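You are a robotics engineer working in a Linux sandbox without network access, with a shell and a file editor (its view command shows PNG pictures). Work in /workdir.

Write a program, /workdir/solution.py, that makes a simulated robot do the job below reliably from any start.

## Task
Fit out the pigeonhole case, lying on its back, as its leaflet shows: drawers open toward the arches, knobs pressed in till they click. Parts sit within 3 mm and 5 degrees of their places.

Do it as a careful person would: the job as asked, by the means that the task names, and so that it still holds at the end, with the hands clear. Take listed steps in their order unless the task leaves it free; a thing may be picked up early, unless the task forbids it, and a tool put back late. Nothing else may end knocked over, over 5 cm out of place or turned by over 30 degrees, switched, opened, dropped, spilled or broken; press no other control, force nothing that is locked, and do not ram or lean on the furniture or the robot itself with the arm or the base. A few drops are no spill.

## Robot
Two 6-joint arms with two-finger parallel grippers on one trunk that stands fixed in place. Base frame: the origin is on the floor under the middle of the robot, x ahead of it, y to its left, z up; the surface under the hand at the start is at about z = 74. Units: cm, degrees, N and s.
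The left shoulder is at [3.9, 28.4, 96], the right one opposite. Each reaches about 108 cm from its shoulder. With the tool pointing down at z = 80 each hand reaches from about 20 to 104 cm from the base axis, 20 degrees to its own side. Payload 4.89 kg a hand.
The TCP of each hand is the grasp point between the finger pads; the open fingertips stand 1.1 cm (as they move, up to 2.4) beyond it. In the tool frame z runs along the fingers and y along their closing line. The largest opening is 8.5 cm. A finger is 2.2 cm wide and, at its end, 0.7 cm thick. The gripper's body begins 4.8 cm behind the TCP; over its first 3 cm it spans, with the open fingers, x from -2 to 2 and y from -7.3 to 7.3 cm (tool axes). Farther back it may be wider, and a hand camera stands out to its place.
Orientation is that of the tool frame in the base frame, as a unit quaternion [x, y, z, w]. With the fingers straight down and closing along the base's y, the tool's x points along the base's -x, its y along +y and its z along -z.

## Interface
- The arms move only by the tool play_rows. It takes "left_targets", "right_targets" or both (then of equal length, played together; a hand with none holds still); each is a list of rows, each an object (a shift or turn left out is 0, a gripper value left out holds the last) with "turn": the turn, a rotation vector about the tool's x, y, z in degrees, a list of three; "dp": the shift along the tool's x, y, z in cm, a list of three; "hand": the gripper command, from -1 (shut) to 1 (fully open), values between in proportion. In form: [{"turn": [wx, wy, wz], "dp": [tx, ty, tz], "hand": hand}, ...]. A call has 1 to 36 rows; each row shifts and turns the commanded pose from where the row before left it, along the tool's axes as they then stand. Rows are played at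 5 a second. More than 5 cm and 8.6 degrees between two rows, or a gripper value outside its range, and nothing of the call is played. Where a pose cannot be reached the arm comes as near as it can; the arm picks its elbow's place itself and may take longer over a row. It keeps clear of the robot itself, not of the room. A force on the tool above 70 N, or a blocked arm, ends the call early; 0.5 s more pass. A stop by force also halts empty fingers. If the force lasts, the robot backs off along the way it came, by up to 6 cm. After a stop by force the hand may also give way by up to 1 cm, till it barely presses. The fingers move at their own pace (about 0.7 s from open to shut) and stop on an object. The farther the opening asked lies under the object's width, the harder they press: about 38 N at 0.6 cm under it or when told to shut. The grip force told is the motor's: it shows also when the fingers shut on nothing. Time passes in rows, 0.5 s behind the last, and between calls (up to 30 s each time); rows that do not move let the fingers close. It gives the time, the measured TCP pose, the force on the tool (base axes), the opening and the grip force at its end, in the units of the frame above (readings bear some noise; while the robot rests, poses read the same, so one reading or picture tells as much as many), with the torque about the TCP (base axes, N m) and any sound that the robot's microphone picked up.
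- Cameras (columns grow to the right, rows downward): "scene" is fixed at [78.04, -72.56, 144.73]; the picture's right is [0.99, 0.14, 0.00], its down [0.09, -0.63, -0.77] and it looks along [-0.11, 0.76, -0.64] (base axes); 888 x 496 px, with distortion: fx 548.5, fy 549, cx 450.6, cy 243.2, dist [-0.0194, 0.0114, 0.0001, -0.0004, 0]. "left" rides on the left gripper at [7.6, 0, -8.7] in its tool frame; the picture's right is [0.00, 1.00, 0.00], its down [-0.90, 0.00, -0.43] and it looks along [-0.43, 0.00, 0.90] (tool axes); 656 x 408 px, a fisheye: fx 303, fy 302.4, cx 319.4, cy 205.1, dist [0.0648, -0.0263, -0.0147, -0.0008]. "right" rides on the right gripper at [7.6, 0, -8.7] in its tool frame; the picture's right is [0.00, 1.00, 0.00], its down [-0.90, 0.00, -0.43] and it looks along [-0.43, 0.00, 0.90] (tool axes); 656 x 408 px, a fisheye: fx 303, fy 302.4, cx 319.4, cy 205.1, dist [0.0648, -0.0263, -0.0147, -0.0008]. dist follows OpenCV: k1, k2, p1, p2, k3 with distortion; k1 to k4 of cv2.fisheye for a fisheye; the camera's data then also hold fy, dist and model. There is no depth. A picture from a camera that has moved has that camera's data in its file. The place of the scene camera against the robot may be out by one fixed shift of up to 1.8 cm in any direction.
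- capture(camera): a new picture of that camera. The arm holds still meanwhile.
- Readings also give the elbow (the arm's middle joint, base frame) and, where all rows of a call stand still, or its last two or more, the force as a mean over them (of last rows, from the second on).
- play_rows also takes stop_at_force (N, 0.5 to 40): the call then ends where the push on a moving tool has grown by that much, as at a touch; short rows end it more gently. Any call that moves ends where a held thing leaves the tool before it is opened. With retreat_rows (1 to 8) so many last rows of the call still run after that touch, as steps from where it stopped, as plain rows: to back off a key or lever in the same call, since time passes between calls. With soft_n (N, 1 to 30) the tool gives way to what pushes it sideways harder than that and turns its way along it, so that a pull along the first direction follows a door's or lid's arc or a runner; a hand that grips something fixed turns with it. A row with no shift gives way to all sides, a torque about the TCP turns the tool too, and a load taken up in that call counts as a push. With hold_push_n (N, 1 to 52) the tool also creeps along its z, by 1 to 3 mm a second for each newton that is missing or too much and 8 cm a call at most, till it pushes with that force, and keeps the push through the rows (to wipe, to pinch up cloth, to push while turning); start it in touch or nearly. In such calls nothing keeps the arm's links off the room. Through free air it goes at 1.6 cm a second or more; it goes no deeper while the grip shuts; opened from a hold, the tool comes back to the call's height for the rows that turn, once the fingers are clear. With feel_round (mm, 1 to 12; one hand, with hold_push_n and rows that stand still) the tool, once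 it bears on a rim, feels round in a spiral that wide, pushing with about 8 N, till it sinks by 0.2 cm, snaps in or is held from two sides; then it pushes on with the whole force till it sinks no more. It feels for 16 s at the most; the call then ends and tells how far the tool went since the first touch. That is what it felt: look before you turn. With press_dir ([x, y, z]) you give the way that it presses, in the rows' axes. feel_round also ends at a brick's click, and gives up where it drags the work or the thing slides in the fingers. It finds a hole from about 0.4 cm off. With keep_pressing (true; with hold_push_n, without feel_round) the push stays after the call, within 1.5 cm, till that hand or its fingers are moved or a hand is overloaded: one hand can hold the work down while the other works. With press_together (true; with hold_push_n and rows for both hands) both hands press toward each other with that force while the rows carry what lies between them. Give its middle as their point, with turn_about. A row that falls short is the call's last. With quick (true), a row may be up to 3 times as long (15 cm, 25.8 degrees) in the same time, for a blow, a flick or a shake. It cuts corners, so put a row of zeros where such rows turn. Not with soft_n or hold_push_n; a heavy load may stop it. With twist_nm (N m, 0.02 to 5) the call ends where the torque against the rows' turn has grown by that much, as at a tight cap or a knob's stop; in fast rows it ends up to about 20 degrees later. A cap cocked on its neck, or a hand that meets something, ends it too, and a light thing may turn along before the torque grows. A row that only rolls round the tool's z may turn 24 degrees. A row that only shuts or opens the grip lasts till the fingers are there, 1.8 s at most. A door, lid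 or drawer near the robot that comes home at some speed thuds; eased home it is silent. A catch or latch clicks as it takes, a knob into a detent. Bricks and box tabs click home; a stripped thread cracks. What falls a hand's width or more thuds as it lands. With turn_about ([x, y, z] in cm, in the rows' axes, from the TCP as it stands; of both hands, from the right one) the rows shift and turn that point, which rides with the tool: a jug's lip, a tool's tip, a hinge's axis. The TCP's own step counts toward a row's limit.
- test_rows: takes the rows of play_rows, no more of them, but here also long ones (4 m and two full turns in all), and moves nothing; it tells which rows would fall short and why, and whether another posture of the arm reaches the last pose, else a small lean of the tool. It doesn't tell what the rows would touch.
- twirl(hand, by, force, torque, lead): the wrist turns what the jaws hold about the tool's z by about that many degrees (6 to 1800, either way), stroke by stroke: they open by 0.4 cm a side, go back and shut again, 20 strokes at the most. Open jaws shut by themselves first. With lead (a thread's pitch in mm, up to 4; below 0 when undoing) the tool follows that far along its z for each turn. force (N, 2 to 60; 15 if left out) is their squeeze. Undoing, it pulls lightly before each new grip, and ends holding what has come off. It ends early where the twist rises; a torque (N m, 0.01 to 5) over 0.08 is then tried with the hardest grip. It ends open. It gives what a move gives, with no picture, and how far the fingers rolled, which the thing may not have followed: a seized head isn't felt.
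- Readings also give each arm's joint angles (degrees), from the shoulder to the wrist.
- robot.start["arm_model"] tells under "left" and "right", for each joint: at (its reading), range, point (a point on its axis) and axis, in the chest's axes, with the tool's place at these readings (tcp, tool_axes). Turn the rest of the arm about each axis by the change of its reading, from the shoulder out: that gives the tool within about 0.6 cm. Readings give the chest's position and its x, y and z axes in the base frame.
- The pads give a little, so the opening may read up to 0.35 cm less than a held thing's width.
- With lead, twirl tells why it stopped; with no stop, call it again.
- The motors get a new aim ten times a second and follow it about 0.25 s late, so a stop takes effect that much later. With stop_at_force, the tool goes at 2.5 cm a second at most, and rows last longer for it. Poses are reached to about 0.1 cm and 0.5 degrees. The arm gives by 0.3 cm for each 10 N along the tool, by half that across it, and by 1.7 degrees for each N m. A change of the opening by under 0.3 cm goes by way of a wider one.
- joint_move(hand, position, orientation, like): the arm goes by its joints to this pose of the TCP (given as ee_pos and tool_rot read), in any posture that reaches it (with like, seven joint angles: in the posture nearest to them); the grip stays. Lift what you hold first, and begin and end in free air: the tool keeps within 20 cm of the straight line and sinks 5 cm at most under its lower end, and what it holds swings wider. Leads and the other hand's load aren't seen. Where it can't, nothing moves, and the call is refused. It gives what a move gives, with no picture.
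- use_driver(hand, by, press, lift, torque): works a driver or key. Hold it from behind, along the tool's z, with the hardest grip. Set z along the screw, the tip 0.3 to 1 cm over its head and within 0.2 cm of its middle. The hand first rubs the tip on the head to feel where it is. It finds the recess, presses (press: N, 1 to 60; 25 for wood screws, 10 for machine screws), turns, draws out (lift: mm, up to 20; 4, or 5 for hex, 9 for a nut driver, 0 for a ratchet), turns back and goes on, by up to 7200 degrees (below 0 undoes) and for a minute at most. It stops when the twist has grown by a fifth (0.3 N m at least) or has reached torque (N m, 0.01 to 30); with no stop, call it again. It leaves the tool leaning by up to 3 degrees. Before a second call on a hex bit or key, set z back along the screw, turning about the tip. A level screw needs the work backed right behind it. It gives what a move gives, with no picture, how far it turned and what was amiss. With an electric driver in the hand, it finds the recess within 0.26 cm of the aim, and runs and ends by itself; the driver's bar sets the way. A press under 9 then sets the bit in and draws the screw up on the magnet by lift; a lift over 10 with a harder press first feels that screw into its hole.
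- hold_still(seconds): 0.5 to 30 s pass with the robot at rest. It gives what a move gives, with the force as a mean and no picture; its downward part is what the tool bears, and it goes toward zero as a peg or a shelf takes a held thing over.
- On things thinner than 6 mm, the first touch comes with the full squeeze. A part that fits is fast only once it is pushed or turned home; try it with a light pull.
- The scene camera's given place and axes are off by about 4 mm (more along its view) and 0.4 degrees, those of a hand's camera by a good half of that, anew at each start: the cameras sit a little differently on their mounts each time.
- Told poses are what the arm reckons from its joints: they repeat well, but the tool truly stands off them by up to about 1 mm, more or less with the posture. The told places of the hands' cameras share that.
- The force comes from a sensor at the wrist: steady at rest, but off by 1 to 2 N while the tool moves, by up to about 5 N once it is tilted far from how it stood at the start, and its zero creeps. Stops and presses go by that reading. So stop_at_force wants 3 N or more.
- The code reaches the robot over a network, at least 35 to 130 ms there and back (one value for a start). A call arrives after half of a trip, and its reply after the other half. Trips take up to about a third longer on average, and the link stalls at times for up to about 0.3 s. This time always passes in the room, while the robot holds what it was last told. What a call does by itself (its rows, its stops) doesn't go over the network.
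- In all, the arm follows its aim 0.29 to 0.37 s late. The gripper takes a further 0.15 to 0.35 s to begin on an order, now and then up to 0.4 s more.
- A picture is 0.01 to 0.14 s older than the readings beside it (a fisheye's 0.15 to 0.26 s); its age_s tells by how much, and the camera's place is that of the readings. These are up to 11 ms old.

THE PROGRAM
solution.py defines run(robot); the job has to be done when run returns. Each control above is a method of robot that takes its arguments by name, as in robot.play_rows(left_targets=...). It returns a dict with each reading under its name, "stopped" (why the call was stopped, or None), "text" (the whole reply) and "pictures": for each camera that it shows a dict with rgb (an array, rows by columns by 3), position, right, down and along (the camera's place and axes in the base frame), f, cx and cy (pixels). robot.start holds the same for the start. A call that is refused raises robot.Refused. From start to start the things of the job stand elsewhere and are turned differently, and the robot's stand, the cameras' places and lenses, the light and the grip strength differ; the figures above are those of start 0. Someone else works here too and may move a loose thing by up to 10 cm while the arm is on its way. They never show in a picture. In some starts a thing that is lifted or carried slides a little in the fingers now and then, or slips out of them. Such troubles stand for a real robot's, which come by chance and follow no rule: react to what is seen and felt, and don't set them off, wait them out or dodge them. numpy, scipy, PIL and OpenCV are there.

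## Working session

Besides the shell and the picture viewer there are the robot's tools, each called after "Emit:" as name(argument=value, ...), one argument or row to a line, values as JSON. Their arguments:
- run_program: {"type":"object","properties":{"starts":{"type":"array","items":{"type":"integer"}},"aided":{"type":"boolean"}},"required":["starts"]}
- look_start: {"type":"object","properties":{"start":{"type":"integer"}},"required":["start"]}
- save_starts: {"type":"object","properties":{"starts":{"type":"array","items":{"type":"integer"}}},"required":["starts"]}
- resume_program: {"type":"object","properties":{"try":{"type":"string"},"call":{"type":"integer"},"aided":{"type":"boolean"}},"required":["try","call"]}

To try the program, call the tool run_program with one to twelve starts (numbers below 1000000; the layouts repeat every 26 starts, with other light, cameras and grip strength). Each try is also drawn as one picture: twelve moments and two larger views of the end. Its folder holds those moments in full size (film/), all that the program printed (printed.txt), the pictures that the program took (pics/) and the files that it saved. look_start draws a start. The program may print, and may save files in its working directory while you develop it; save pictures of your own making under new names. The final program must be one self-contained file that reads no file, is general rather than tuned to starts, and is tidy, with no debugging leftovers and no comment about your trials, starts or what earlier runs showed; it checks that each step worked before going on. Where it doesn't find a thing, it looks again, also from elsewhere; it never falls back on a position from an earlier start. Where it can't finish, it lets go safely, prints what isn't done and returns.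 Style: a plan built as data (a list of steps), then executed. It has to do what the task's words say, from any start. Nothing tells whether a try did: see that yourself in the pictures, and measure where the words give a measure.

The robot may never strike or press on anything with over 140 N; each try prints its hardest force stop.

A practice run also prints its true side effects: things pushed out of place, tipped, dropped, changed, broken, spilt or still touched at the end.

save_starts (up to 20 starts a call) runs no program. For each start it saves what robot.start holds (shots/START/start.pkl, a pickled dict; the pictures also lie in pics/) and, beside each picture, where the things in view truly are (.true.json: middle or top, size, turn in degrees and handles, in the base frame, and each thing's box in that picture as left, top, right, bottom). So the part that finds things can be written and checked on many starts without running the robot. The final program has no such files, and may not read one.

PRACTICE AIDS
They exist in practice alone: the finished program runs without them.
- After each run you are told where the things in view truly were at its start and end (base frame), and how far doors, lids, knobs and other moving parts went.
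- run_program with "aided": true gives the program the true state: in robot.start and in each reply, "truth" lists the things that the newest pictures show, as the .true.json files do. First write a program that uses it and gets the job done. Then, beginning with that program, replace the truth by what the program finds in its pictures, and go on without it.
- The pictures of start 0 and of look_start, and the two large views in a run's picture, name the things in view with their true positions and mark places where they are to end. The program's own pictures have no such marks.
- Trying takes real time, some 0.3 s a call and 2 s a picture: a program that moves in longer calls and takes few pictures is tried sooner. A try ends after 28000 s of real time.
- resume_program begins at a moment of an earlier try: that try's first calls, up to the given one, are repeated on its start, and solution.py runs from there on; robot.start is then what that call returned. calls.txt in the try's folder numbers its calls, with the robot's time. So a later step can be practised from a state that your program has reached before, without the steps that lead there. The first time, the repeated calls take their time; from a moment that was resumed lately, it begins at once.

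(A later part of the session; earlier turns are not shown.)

```bash
cd /workdir; cat > dev/nt.sh <<'EOF'
# usage: nt.sh run [grep args]
f=/workdir/runs/$1/notes.txt; shift
sed -e 's/-0\.00/0/g' -e 's/0\.00/0/g' -e 's/\([ [-]\)0\./\1./g' -e 's/  */ /g' $f | grep "${@:-.}" | cut -d' ' -f3- | cut -c1-190
EOF
for n in 6 3; do echo == $n; sh dev/nt.sh 017_start$n -v -e '^ ' | head -70; done
```

```text
== 6
v21 move divider -8.20 right [60.72 -28.03 82.90] G(1.0,2.6,90,0) -90 0
v22 pick .67 .68 [.05 .14 0 0 0 -.04]
v23 pick .59 .56 [.01 -.06 0 0 0 .04]
v24 shut .99 [-.03 0 .07 0 .46 0] .44 [.01 0 -.07 .54 0 0]
v25 held .40 [0 .04 -.10 .86 0 0]
v25 case .99 [-.01 .04 0 0 0 .05]
v26 held .42 [0 0 -.02 .35 0 0]
v26 case .91 [0 0 0 0 0 -.01]
v26 feel [-.04 -.02 8.93 -.16 .12 .17] [0 0 0] [0 0 0]
v26 feel [-.06 0 8.43 -.16 .34 -.29] [-2.00 1.50 2.20] [.04 .03 .10]
v26 feel [-.04 .01 8.39 .30 .11 -.17] [-2.30 .70 2.80] [.05 -.04 .06]
v26 feel [-.04 .01 8.38 .41 0 -.17] [-1.10 .40 2.70] [.02 -.06 .04]
v26 feel [-.04 0 8.35 .52 0 -.17] [-1.90 .20 5.20] [.01 -.13 .02]
v26 feel [-.03 -.02 8.31 .41 0 -.28] [-1.20 0 3.50] [.01 -.04 .01]
v26 feel [-.04 -.03 8.30 .41 0 -.28] [-1.30 0 3.20] [.02 -.05 .01]
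v26 feel [-.04 -.13 8.22 -.05 .12 .17] [1.20 1.20 4.00] [.10 .29 -.08]
v26 feel [-.03 -.12 8.20 -.16 .01 .29] [.80 .50 3.80] [.04 .24 -.03]
v26 feel [-.03 -.12 8.20 -.16 .01 .29] [.80 .30 3.70] [.05 .26 -.03]
v26 feel [-.02 -.12 8.20 -.16 .01 .29] [.80 .60 3.90] [.01 .26 -.02]
v26 feel [.02 -.15 8.17 -.39 -.11 -.17] [1.20 -.60 3.30] [-.07 .14 .06]
v26 feel [.03 -.17 8.19 -.39 -.11 -.17] [1.30 -.20 3.60] [-.09 .23 .04]
v26 rest 0 0 8.19
v26 EXC Traceback (most recent call last):
divider is stuck

== 3
v27 move divider -8.20 right [45.34 26.44 82.90] G(1.0,2.6,90,0) -90 0
v28 pick .74 .74 [-.07 .20 0 0 0 -.25]
v29 pick .66 .59 [.02 -.08 0 0 0 -.04]
v30 shut 1.01 [-.04 0 .01 0 -.09 0] .54 [-.04 .06 -.07 -.36 0 0]
v31 held .48 [-.03 -.01 -.04 .39 0 0]
v31 case .99 [0 .03 0 0 0 .03]
v32 held .51 [-.04 .07 -.13 -.47 0 0]
v32 case .96 [-.01 0 0 0 0 -.02]
v32 feel [.02 .01 8.78 -.03 .07 .12] [0 0 0] [0 0 0]
v32 feel [-.01 -.05 8.18 -.10 -.14 .12] [.50 1.30 .10] [-.12 .04 0]
v32 feel [-.03 -.07 8.11 -.24 -.22 .12] [1.00 .40 .20] [-.01 .11 .01]
v32 feel [-.02 -.02 7.99 .01 -.18 .12] [.90 .90 .40] [-.05 .17 -.02]
v32 feel [-.03 .02 -.19 -.10 -.14 .12] [-.50 -.50 3.30] [0 -.02 0]
v32 feel [-.03 .02 -.19 -.10 -.14 .12] [-.10 -.30 3.50] [0 .01 .01]
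v32 feel [-.03 .02 -.19 -.10 -.14 .12] [-.30 -.20 3.60] [-.02 -.02 0]
v32 feel [-.03 .02 -.19 -.10 -.14 .12] [-.70 -.50 5.40] [-.02 0 0]
v32 rest 0 0 -.19
v33 placed .60 [-.01 .07 -.29 0 0 -.01]
v33 move divider 0 right [42.00 29.85 82.90] G(1.0,2.6,90,0) -90 0
v34 pick .80 .80 [-.07 .12 0 0 0 .02]
v35 pick .64 .58 [-.01 -.02 0 0 0 -.15]
v36 shut 1.01 [.01 0 .01 0 -.11 0] .60 [-.01 .03 -.10 -.29 0 0]
v37 held .56 [-.04 .02 -.11 -.01 0 0]
v37 case .98 [-.02 -.03 0 0 0 -.07]
v38 held .61 [-.01 0 -.09 -.03 0 0]
v38 case .95 [-.01 -.01 0 0 0 .01]
v38 feel [-.05 .02 8.88 .33 -.03 -.18] [0 0 0] [0 0 0]
v38 feel [.02 .09 8.75 .22 0 -.18] [-1.30 -.30 .60] [.02 -.19 0]
v38 feel [.03 .11 8.76 .33 -.03 -.18] [-1.40 -.50 .40] [.06 -.21 0]
v38 feel [.01 -.09 8.62 .22 0 -.18] [-1.50 -.20 .70] [.01 -.20 .01]
v38 feel [.05 -.06 8.50 -.15 0 .18] [-1.10 .20 .80] [-.06 -.16 0]
v38 feel [-.03 -.15 8.28 -.29 -.07 .32] [-.30 -.20 2.00] [-.03 -.04 .03]
v38 feel [-.03 -.14 8.27 -.29 -.07 .32] [.30 .10 3.90] [-.03 .02 .01]
v38 feel [-.02 -.16 8.27 -.43 -.15 .18] [.50 .40 4.00] [-.08 .02 .01]
v38 feel [-.02 -.16 8.26 -.43 -.15 .18] [.40 .20 3.90] [-.05 .02 .01]
v38 feel [-.02 -.17 8.26 -.43 -.15 .18] [.80 .20 3.60] [-.05 .09 0]
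v38 rest 0 0 8.26
v38 feel [.07 -.08 8.87 -.32 -.18 .32] [0 0 0] [0 0 0]
v38 feel [.08 .07 8.25 .36 .08 .18] [.10 -.50 1.60] [.07 .08 .01]
v38 feel [.08 .06 8.23 .36 .08 .07] [-.20 -.30 3.30] [.06 .03 -.03]
v38 feel [.07 .05 8.23 .36 .08 .07] [-.40 -.20 3.90] [.03 .02 -.03]
v38 feel [.08 .05 8.22 .36 .08 .07] [-.40 -.40 3.80] [.05 .04 -.04]
v38 feel [.08 .05 8.22 .36 .08 .07] [-.70 -.90 3.60] [.11 .02 -.03]
v38 rest 0 .20 8.22
v38 EXC Traceback (most recent call last):
divider is stuck
```

```bash
cd /workdir && ls && wc -l src/*.py && ls runs | tail -20
```

```text
__pycache__
dev
layouts.txt
pics
plotlay.py
runs
shots
solution.py
src
start0
   22 src/00_head.py
   89 src/10_geometry.py
  147 src/20_arm.py
  150 src/30_view.py
  160 src/40_shapes.py
  129 src/50_parts.py
  205 src/60_bench.py
   95 src/70_finder.py
  276 src/80_fitter.py
 1273 total
013_start15
013_start16
013_start17
013_start18
013_start19
013_start20
013_start21
013_start22
013_start23
013_start24
013_start8
014_start0
014_start3
014_start6
015_start0
016_start0
017_start0
017_start3
017_start5
017_start6
```

```bash
cd /workdir && cat src/00_head.py src/10_geometry.py src/20_arm.py src/30_view.py src/40_shapes.py
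```

```text
"""Fits out the pigeonhole case as its leaflet shows.

The hand cameras find the case and the parts.  A list of steps, one for each part in
the leaflet's order, is then worked through: choose a grasp that suits both ends of the
way, pick the part, measure it in the fingers, feel it into its place and check it.
Lengths are in cm, angles in degrees, forces in N; poses are 4 x 4 matrices.
"""
import functools
import itertools
from dataclasses import dataclass, field

import cv2
import numpy as np
from scipy.spatial.transform import Rotation

TABLE = 74.0


class Trouble(Exception):
    """Something did not go as planned."""


# ---------------------------------------------------------------------------- geometry

def shift(x=0.0, y=0.0, z=0.0):
    pose = np.eye(4)
    pose[:3, 3] = x, y, z
    return pose


def turn(x=0.0, y=0.0, z=0.0):
    pose = np.eye(4)
    pose[:3, :3] = cv2.Rodrigues(np.radians([x, y, z]).astype(float))[0]
    return pose


def inverse(pose):
    return np.linalg.inv(pose)


def moved(pose, points):
    return np.asarray(points, float) @ pose[:3, :3].T + pose[:3, 3]


def as_step(pose):
    """A pose as six numbers: its shift and its rotation vector."""
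    return np.r_[pose[:3, 3], np.degrees(Rotation.from_matrix(pose[:3, :3]).as_rotvec())]


def as_pose(step):
    return shift(*step[:3]) @ turn(*step[3:])


def heading(pose):
    return np.degrees(np.arctan2(pose[1, 0], pose[0, 0]))


def distance(a, b):
    return np.linalg.norm(a[:3, 3] - b[:3, 3])


def unit(vectors):
    return vectors / (np.linalg.norm(vectors, axis=-1, keepdims=True) + 1e-12)


def line(start, goal, pace=3.0, spin=6.0):
    """Poses on the straight way to the goal, at most `pace` and `spin` apart."""
    step = as_step(inverse(start) @ goal)
    count = int(np.ceil(max(np.linalg.norm(step[:3]) / pace, np.linalg.norm(step[3:]) / spin, 1)))
    return [start @ as_pose(step * (k + 1) / count) for k in range(count)]


def box(x, y, z):
    """A box, given by its three spans, as the matrix that maps the cube [-1, 1] onto it."""
    low, high = np.array([x, y, z], float).T
    return shift(*(low + high) / 2) @ np.diag([*abs(high - low) / 2, 1])


def stack(*groups):
    return np.concatenate([np.reshape(group, (-1, 4, 4)) for group in (*groups, [])])


def gaps(movers, others, far=6.0):
    """For each of the first boxes, how far it is at least from all others (up to `far`)."""
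    least = np.full(len(movers), far)
    size_a, size_b = (np.linalg.norm(b[:, :3, :3], axis=1) for b in (movers, others))
    span_a, span_b = (abs(b[:, :3, :3]).sum(2) for b in (movers, others))
    apart = abs(others[None, :, :3, 3] - movers[:, None, :3, 3]) - span_a[:, None] - span_b
    i, j = np.nonzero(apart.max(2) < far)
    a, b = movers[i, :3, :3].swapaxes(1, 2), others[j, :3, :3].swapaxes(1, 2)
    dirs_a, dirs_b = a / size_a[i, :, None], b / size_b[j, :, None]
    crossed = unit(np.cross(dirs_a[:, :, None], dirs_b[:, None]).reshape(-1, 9, 3))
    axes = np.concatenate([dirs_a, dirs_b, crossed], 1)
    between = (others[j, :3, 3] - movers[i, :3, 3])[:, None]
    along = abs(axes @ np.concatenate([between, a, b], 1).swapaxes(1, 2))
    room = np.where(abs(axes).sum(2) > 0.9, along[..., 0] - along[..., 1:].sum(2), -far)
    np.minimum.at(least, i, room.max(1))
    return least


def hidden(eye, points, boxes):
    """Which points lie behind one of the boxes, seen from the eye."""
    covered = np.zeros(len(points), bool)
    for into in np.linalg.inv(boxes):
        start, way = moved(into, eye)[:, None], into[:3, :3] @ (points - eye).T + 1e-12
        first, second = (-1 - start) / way, (1 - start) / way
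        enter, leave = np.minimum(first, second).max(0), np.maximum(first, second).min(0)
        covered |= (enter < leave) & (enter < 1) & (leave > 0)
    return covered


# ------------------------------------------------------------------------------- robot

UPPER_ARM, FOREARM, WRIST_SIDE, WRIST_LINK, HAND_LENGTH = 42.5, 39.2, 13.4, 10.0, 24.2
JOINT_LOW = np.array([-150, -60, 12, -75, 25, -171])
JOINT_HIGH = np.array([150, 105, 157, 40, 155, 171])
WIDE_OPEN = 8.5


def down(x, y, z, yaw=0.0, lean=0.0):
    """The fingers point down, the camera looks toward `yaw`; `lean` tips them that way."""
    return shift(x, y, z) @ turn(z=yaw) @ turn(y=180 - lean)


def fingertip(opening):
    """How far the fingertips stand beyond the tool point."""
    return np.sqrt(5.7 ** 2 - (opening / 2 - 0.6) ** 2) - 3.268


@functools.lru_cache(maxsize=None)
def hand_boxes(opening):
    """The gripper in the tool frame: two fingertips, two fingers, links, body, camera."""
    half, end = opening / 2, fingertip(opening)
    elbow = np.array([half + 3.1, end - 4.1])
    knuckle = np.array([6.2 + 0.07 * opening, -5.8 - 0.3 * opening])
    dy, dz = knuckle - elbow
    link = (shift(0, *elbow) @ turn(x=np.degrees(np.arctan2(dz, dy)))
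            @ box((-2, 2), (0, np.hypot(dy, dz)), (-2, 0)))
    side = stack(box((-1.1, 1.1), (half, half + 0.8), (end - 0.7, end)),
                 box((-1.1, 1.1), (half, half + 1.25), (end - 3.8, end - 0.7)),
                 box((-2, 2), (half, half + 3.1), (-8.5, end - 3.8)), link)
    return stack(np.stack([side, np.diag([1, -1, 1, 1]) @ side], 1),
                 box((-2, 2), (-3.9, 3.9), (-8.5, -4.8)),
                 box((-3.8, 3.8), (-3.8, 3.8), (-HAND_LENGTH - 5, -8.3)),
                 box((-5.7, 10.3), (-2, 2), (-11.8, -7.9)))


class Arm:
    """One arm with its gripper and camera."""

    def __init__(self, robot, name):
        self.robot, self.name = robot, name
        self.side = 1 if name == "left" else -1
        self.base = np.array(robot.start["chest position"]) + [6.0, 42.0 * self.side, 0.0]
        self.read(robot.start)
        self.mount = inverse(self.pose) @ View.told_pose(robot.start["pictures"][name])
        self.rest = down(self.base[0] + 30, self.base[1] + 4 * self.side, TABLE + 44)
        self.load = None        # the part in the fingers, with its pose in the tool's frame

    def read(self, reply):
        self.reply = reply
        self.pose = shift(*reply[self.name + "_ee_pos"])
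        self.pose[:3, :3] = Rotation.from_quat(reply[self.name + "_tool_rot"]).as_matrix()
        self.opening = reply[self.name + "_grip_width"]
        self.wrench = np.r_[reply[self.name + "_ft_force"], reply[self.name + "_wrist_torque"]]

    def joints(self, pose):
        """Swing, shoulder, elbow, pitch, side tilt and roll for a pose; None if out of reach."""
        x, _, z, point = pose[:3].T
        wrist = point - HAND_LENGTH * z - self.base
        radius = np.hypot(*wrist[:2])
        if radius <= WRIST_SIDE:
            return None
        swing = np.arctan2(wrist[1], wrist[0]) + np.arcsin(WRIST_SIDE * self.side / radius)
        out = np.array([np.cos(swing), np.sin(swing), 0])
        pitch = np.arctan2(-z @ out, -z[2])
        tilt = np.arccos(self.side * (z[0] * out[1] - z[1] * out[0]))
        link = np.cos(pitch) * out - [0, 0, np.sin(pitch)]
        ahead, up = (wrist - WRIST_LINK * link) @ out, (wrist - WRIST_LINK * link)[2]
        bend = (ahead ** 2 + up ** 2 - UPPER_ARM ** 2 - FOREARM ** 2) / (2 * UPPER_ARM * FOREARM)
        if abs(bend) > 1:
            return None
        elbow = np.arccos(bend)
        shoulder = np.arctan2(ahead, up) - np.arctan2(FOREARM * np.sin(elbow),
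                                                      UPPER_ARM + FOREARM * bend)
        roll = np.arctan2(link @ pose[:3, 1], -link @ x)
        return np.degrees([swing, shoulder, elbow, pitch, tilt, roll])

    def reaches(self, pose):
        joints = self.joints(pose)
        return joints is not None and bool(np.all((joints > JOINT_LOW) & (joints < JOINT_HIGH)))

    def frames(self, joints):
        """The frames of the forearm's end, the wrist and the tool."""
        swing, shoulder, elbow, pitch, tilt, roll = joints
        forearm = (shift(*self.base) @ turn(z=swing) @ turn(y=shoulder) @ shift(z=UPPER_ARM)
                   @ turn(y=elbow) @ shift(z=FOREARM))
        wrist = forearm @ turn(y=pitch - shoulder - elbow) @ shift(y=-WRIST_SIDE * self.side)
        tool = (wrist @ shift(WRIST_LINK) @ turn(x=self.side * (tilt - 90)) @ turn(y=180)
                @ turn(z=roll) @ shift(z=HAND_LENGTH))
        return forearm, wrist, tool

    def link_boxes(self, pose):
        forearm, wrist, _ = self.frames(self.joints(pose))
        return stack(forearm @ box((-4.5, 4.5), (-5.5, 5.5), (-FOREARM, 4.5)),
                     wrist @ box((-5.5, WRIST_LINK), (-4.5, 4.5), (-4.5, 4.5)),
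                     wrist @ box((-4.5, 4.5), (0, WRIST_SIDE * self.side), (-4.5, 4.5)))

    def boxes(self, pose, opening):
        return stack(pose @ hand_boxes(round(opening, 1)), self.link_boxes(pose))

    def swept(self, start, goal):
        """Poses one row apart on the joints' straight way, slow at both ends."""
        first, last = self.joints(start), self.joints(goal)
        fine = [self.frames(first + (last - first) * t)[2] for t in np.linspace(0, 1, 9)]
        steps = np.array([as_step(inverse(a) @ b) for a, b in zip(fine, fine[1:])])
        count = 8 * max(np.linalg.norm(steps[:, :3], axis=1).max() / 3.2,
                        np.linalg.norm(steps[:, 3:], axis=1).max() / 6.0)
        count = int(np.ceil(count)) + 1
        even = np.arange(1, count + 1) / count
        eased = even - 0.25 * np.sin(2 * np.pi * even) / (2 * np.pi)
        return [self.frames(first + (last - first) * t)[2] for t in eased]

    def play(self, poses, opening=None, **options):
        """Moves through the poses; returns why it stopped early, if it did."""
        steps = [as_step(inverse(a) @ b) for a, b in zip([self.pose, *poses], poses)]
        rows = [{"dp": step[:3].tolist(), "turn": step[3:].tolist()} for step in steps]
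        if opening is not None:
            rows[0]["hand"] = float(np.clip(2 * opening / WIDE_OPEN - 1, -1, 1))
        for first in range(0, len(rows), 36):
            self.read(self.robot.play_rows(**{self.name + "_targets": rows[first:first + 36]},
                                           **options))
            if self.reply["stopped"]:
                break
        return self.reply["stopped"]

    def move(self, goal, pace=3.0, **options):
        return self.play(line(self.pose, goal, pace), **options)

    def settle(self, goal, point=np.eye(4)):
        """Takes out what friction in the joints has left of a point's way to its goal."""
        for _ in range(5):
            left = as_step(inverse(self.pose @ point) @ goal @ point)
            if np.linalg.norm(left[:3]) < 0.05 and np.linalg.norm(left[3:]) < 0.25:
                break
            self.move(self.pose @ point @ as_pose(0.8 * left) @ inverse(point))

    def grip(self, opening):
        self.play([self.pose], opening)

    def wait(self, seconds=0.5):
        self.read(self.robot.hold_still(seconds=seconds))

    def look(self):
        self.wait()
        return View(self.robot.capture(camera=self.name)["pictures"][self.name], self)


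# ---------------------------------------------------------------------------- pictures

class View:
    """A picture of a hand's camera, with the hand's pose at that moment."""

    def __init__(self, picture, arm):
        self.arm, self.hand, self.opening = arm, arm.pose, arm.opening
        self.focal = np.array([picture["f"], picture["fy"]])
        self.centre = np.array([picture["cx"], picture["cy"]])
        self.lens = np.array(picture["dist"], float)
        self.rgb = np.asarray(picture["rgb"])

    @staticmethod
    def told_pose(picture):
        pose = shift(*picture["position"])
        pose[:3, :3] = np.array([picture["right"], picture["down"], picture["along"]]).T
        return pose

    @property
    def pose(self):
        return self.hand @ self.arm.mount

    @property
    def eye(self):
        return self.pose[:3, 3]

    def project(self, points):
        local = moved(inverse(self.pose), points)
        radius = np.hypot(local[..., 0], local[..., 1]) + 1e-9
        angle = np.minimum(np.arctan2(radius, local[..., 2]), 1.25)
        bent = angle * np.polyval([*self.lens[::-1], 1], angle ** 2)
        return local[..., :2] * (bent / radius)[..., None] * self.focal + self.centre

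    def rays(self, pixels):
        """Unit directions, in the camera's frame, through the given pixels."""
        flat = (np.asarray(pixels, float) - self.centre) / self.focal
        bent = np.linalg.norm(flat, axis=-1, keepdims=True) + 1e-9
        table = np.linspace(0, 1.15, 200)
        angle = np.interp(bent, table * np.polyval([*self.lens[::-1], 1], table ** 2), table)
        return np.concatenate([flat / bent * np.sin(angle), np.cos(angle)], -1)

    def smooth(self):
        return cv2.GaussianBlur(self.rgb.astype(np.float32), (0, 0), 0.7)

    def usable(self):
        """1 where the picture shows the room, 0 on the gripper and outside the lens."""
        height, width = self.rgb.shape[:2]
        pixels = np.mgrid[1.5:width:4, 1.5:height:4].T
        rays = self.rays(pixels.reshape(-1, 2))
        mount = self.arm.mount
        free = ~hidden(mount[:3, 3], moved(mount, 30 * rays), hand_boxes(round(self.opening, 1))[:9])
        free = (free & (rays[:, 2] > 0.53)).reshape(pixels.shape[:2]).astype(np.float32)
        return cv2.resize(cv2.erode(free, np.ones((3, 3))), (width, height))

    def shows(self, points, blockers):
        """Which of the points are in plain sight."""
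        return ((sample(self.usable, self.project(points)[None])[0] > 0.99)
                & ~hidden(self.eye, points, blockers))

    def tones(self):
        """How warm, green and light each pixel is, against the table's blue."""
        red, green, blue = cv2.split(np.log(self.smooth + 4))
        tones = cv2.merge([red - blue, green - (red + blue) / 2, (red + green + blue) / 3])
        room = tones[::4, ::4][self.usable[::4, ::4] > 0.9]
        room = room[room[:, 2] > np.percentile(room[:, 2], 10)]
        return tones - np.median(room[room[:, 0] < np.percentile(room[:, 0], 6) + 0.08], axis=0)


def sample(image, pixels):
    pixels = np.asarray(pixels, np.float32)
    return cv2.remap(image, pixels[..., 0], pixels[..., 1], cv2.INTER_LINEAR)


def ramp(values, low, high):
    return np.clip((values - low) / (high - low), 0, 1)


def table_top(warm, green, light):
    """For the table's colour, against the floor's and the wall's; wood may lie anywhere."""
    return np.interp(warm, [0.1, 0.2, 0.5, 0.7], [1, -1, -1, 0])


def orange(warm, green, light):
    return 2 * ramp(warm, 0.65, 0.85) * ramp(green, 0.04, 0.1) - 1


def lit_wood(warm, green, light):
    return np.clip(light + warm / 2, 0, 1.1) * ramp(warm, 0.15, 0.35)


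def walnut(warm, green, light):
    """1 for dark wood, -1 for the table and the mat, 0 for what else may stand before it."""
    wood = ramp(warm, 0.2, 0.36)
    return wood * ramp(green + 0.1 * np.maximum(light, -0.2), 0.035, 0.005) + wood - 1


def paper(warm, green, light):
    return 2 * ramp(light, 0.15, 0.35) * ramp(warm, 0.12, 0.2) * ramp(warm, 0.65, 0.5) - 1


class Grid:
    """A level raster in a frame of its own."""

    def __init__(self, frame, xs, ys, cell):
        self.frame, self.cell = frame, cell
        self.xy = np.mgrid[xs[0]:xs[1]:cell, ys[0]:ys[1]:cell].T
        self.shape = self.xy.shape[:2]

    def points(self, z):
        return moved(self.frame, np.dstack([self.xy, np.full(self.shape, z - self.frame[2, 3])]))

    def slice(self, views, z, colour, steep=4, blockers=stack()):
        """What the views together show of a colour at this height; steep looks count most."""
        points = self.points(z)
        coarse = points[1::3, 1::3]
        total, weights = np.zeros(self.shape, np.float32), 0.03
        for view in views:
            pixels = view.project(points)
            free = ~hidden(view.eye, coarse.reshape(-1, 3), blockers).reshape(coarse.shape[:2])
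            weight = (sample(view.usable, pixels) * unit(view.eye - points)[..., 2] ** steep
                      * cv2.resize(np.float32(free), self.shape[::-1]) ** 3)
            total += weight * colour(*cv2.split(sample(view.tones, pixels)))
            weights = weights + weight
        return (total / weights).astype(np.float32)

    def match(self, layers, yaws, apart=2.0):
        """The places where a pattern fits, best first, as (score, pose).

        Each layer is a slice, the pattern's points on it, and the weight of their mean.
        """
        best, best_yaw = np.full(self.shape, -9, np.float32), np.zeros(self.shape)
        for yaw in yaws:
            score = 0
            for image, points, weight in layers:
                cells = np.rint(points @ turn(z=-yaw)[:2, :2] / self.cell).astype(int)
                reach = abs(cells).max(0)
                kernel = np.zeros(2 * reach[::-1] + 1, np.float32)
                np.add.at(kernel, tuple((cells + reach).T[::-1]), weight / len(cells))
                score = score + cv2.filter2D(image, -1, kernel, borderType=cv2.BORDER_CONSTANT)
            best_yaw[score > best] = yaw
            best = np.maximum(best, score)
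        peaks = best >= cv2.dilate(best, np.ones((2 * int(apart / self.cell) + 1,) * 2))
        order = np.argsort(-best[peaks])[:24]
        return [(score, self.frame @ shift(*xy) @ turn(z=yaw)) for score, xy, yaw
                in zip(best[peaks][order], self.xy[peaks][order], best_yaw[peaks][order])]


# ------------------------------------------------------------------------------ shapes
# Every thing's frame has its origin in the middle of its top face, with z upward.

UP = np.array([0.0, 0.0, 1.0])


def rectangle(width, depth, x=0.0, y=0.0):
    return np.array([(-1, -1), (1, -1), (1, 1), (-1, 1)]) * (width / 2, depth / 2) + (x, y)


def mirrored(right_half):
    """An outline from its right half, which is listed from front to back."""
    return np.r_[right_half, np.array(right_half)[::-1] * (-1, 1)]


def walk(outline, spacing, margin=0.0):
    """Points along a counter-clockwise outline, and the outward normal at each."""
    points, normals = [], []
    for a, b in zip(outline, np.roll(outline, -1, 0)):
        length = np.linalg.norm(b - a)
        count = max(1, round((length - 2 * margin) / spacing), 3 * bool(margin and length > 0.5))
        if length > 2 * margin:
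            way = (b - a) / length
            points += [a + way * (margin + (length - 2 * margin) * (k + 0.5) / count)
                       for k in range(count)]
            normals += [(way[1], -way[0])] * count
    return np.array(points), np.array(normals)


def level(xy, z=0.0):
    return np.c_[xy, np.full(len(xy), z)]


class Prism:
    """A flat-topped shape with upright sides.  Light tops also stand out from their sides."""

    def __init__(self, outlines, height, spacing=0.3, light=True):
        self.outlines, self.height, self.light = outlines, height, light
        walks = [walk(outline, spacing, 0.08) for outline in outlines]
        self.points, self.normals = (level(np.concatenate(part)) for part in zip(*walks))
        self.corners = []
        for outline in outlines:
            ways = level(unit(np.roll(outline, -1, 0) - outline))
            for corner, before, after in zip(outline, np.roll(ways, 1, 0), ways):
                if np.cross(before, after)[2] > 0.7 and height:
                    self.corners += [([*corner, -depth], np.cross(before, UP), np.cross(after, UP))
                                     for depth in np.arange(0.25, height - 0.1, spacing)]

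    def pattern(self, margin):
        """Points just inside and just outside the top's edge."""
        return [(self.points + side * margin * self.normals)[:, :2] for side in (-1, 1)]

    def edges(self, eye):
        """The edges that show from the eye: points, directions and which way is out."""
        facing = np.sum(unit(eye - self.points) * self.normals, 1)
        top = (facing < 0.02) | (self.light & (facing > 0.1))
        foot = (facing > (0.1 if self.light else 0.02)) & (self.height > 0)
        along = np.cross(UP, self.normals)
        found = [(self.points[top], along[top], self.normals[top]),
                 (self.points[foot] - self.height * UP, along[foot], self.normals[foot] - UP)]
        if self.corners:
            points, first, second = np.array(self.corners).swapaxes(0, 1)
            rim = np.sum((eye - points) * first, 1) * np.sum((eye - points) * second, 1) < 0
            found.append((points[rim], 0 * points[rim] + UP, (first + second)[rim]))
        return [np.concatenate(part) for part in zip(*found)]


class Turned:
    """A round shape, given by radius and depth down its side."""

    light = False

    def __init__(self, profile):
        flat, slopes = walk(np.array(profile, float)[::-1], 0.04)
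        flat, slopes = flat[flat[:, 0] > 0.01], slopes[flat[:, 0] > 0.01]
        angles = np.radians(np.arange(0, 360, 4))
        rounds = np.c_[np.cos(angles), np.sin(angles), 0 * angles][:, None]
        self.points = (rounds * flat[:, :1] + UP * flat[:, 1:]).reshape(-1, 3)
        self.normals = (rounds * slopes[:, :1] + UP * slopes[:, 1:]).reshape(-1, 3)

    def pattern(self, margin):
        """Points within and just outside its widest round."""
        rounds = unit(self.points[np.argmax(self.points[:, 0])::len(self.points) // 90, :2])
        return [rounds * (self.points[:, 0].max() + side * margin) for side in (-1, 1.5)]

    def edges(self, eye):
        sight = unit(eye - self.points)
        rim = abs(np.sum(sight * self.normals, 1)) < 0.04
        return self.points[rim], np.cross(self.normals[rim], sight[rim]), self.normals[rim]


def find_edges(view, shape, pose, blockers, reach):
    """Looks across each edge of the shape, `reach` pixels either way, for it in the picture.

    Returns the edge's points, and in the picture: where they are, the way across, and
    the contrast there.
    """
    points, along, out = shape.edges(moved(inverse(pose), view.eye))
    shown = view.shows(moved(pose, points), blockers)
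    points, along, out = points[shown], along[shown], out[shown]
    pixels = view.project(moved(pose, points))
    if not len(points):
        return points, pixels, pixels, np.zeros(0)
    tangent = unit(view.project(moved(pose, points + 0.01 * along)) - pixels)
    across = tangent[:, ::-1] * (1, -1)
    outward = view.project(moved(pose, points + 0.01 * out)) - pixels
    across *= np.sign(np.sum(across * outward, 1))[:, None]
    offsets = np.arange(-reach - 1.5, reach + 1.6, 0.5)
    probes = pixels[:, None] + offsets[:, None] * across[:, None]
    profile = sum(sample(view.smooth, probes + k * tangent[:, None]) for k in (-1.2, 0, 1.2)) / 3
    drop, offsets = profile[:, :-4] - profile[:, 4:], offsets[2:-2]
    contrast = np.linalg.norm(drop, axis=2) / np.sqrt(3)
    if shape.light:
        contrast = np.where((points[:, 2:] == 0) & (drop[..., 0] < 0), 0.3, 1) * contrast
    peak = (contrast[:, 1:-1] >= contrast[:, :-2]) & (contrast[:, 1:-1] > contrast[:, 2:])
    liking = peak * np.sqrt(contrast[:, 1:-1]) * np.exp(-0.5 * (offsets[1:-1] / reach) ** 2)
    rows, best = np.arange(len(points)), liking.argmax(1) + 1
    before, at, after = (contrast[rows, best + k] for k in (-1, 0, 1))
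    offset = offsets[best] + 0.25 * ((after - before) / (2 * at - before - after + 1e-6)).clip(-2, 2)
    return points, pixels + offset[:, None] * across, across, at * peak.any(1)


def fit(views, shape, pose, spread, blockers=stack(), reaches=(5, 3, 2), calibrate=()):
    """Fits a shape's pose to the edges in the views.

    `spread` tells how far each of the pose's six numbers may be off (0: known).  The
    camera mounts of the arms in `calibrate` are fitted along.  Returns the pose and the
    share of the edges that the pictures bear out.
    """
    spread = np.r_[spread, [0.4, 0.4, 0.4, 0.5, 0.5, 0.5] * len(calibrate)]
    mounts, free = [arm.mount for arm in calibrate], np.flatnonzero(spread)

    def placed(values):
        steps = np.zeros(len(spread))
        steps[free] = values * spread[free]
        for k, arm in enumerate(calibrate):
            arm.mount = mounts[k] @ as_pose(steps[6 * k + 6:6 * k + 12])
        return pose @ as_pose(steps[:6])

    def misses(values):
        guess = placed(values)
        return np.concatenate([np.sum((view.project(moved(guess, points)) - seen) * across, 1)
                               for view, (points, seen, across, _) in zip(views, edges)])

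    values, ones = np.zeros(len(free)), np.eye(len(free))
    for reach in reaches:
        edges = [find_edges(view, shape, placed(values), blockers, reach) for view in views]
        weights = ramp(np.concatenate([[], *[edge[3] for edge in edges]]), 2, 12)
        if weights.sum() < 8:
            return placed(0 * values), 0.0
        miss = misses(values)
        slopes = np.stack([misses(values + 0.01 * one) - miss for one in ones], 1) / 0.01
        change = 0 * values
        for _ in range(12):
            pull = slopes.T * weights / (1 + ((miss + slopes @ change) / (0.2 * reach)) ** 2)
            change = -np.linalg.solve(pull @ slopes + ones, pull @ miss + values)
        values = values + change
    return placed(values), float(np.mean((abs(misses(values)) < 0.9) & (weights > 0.2)))
```

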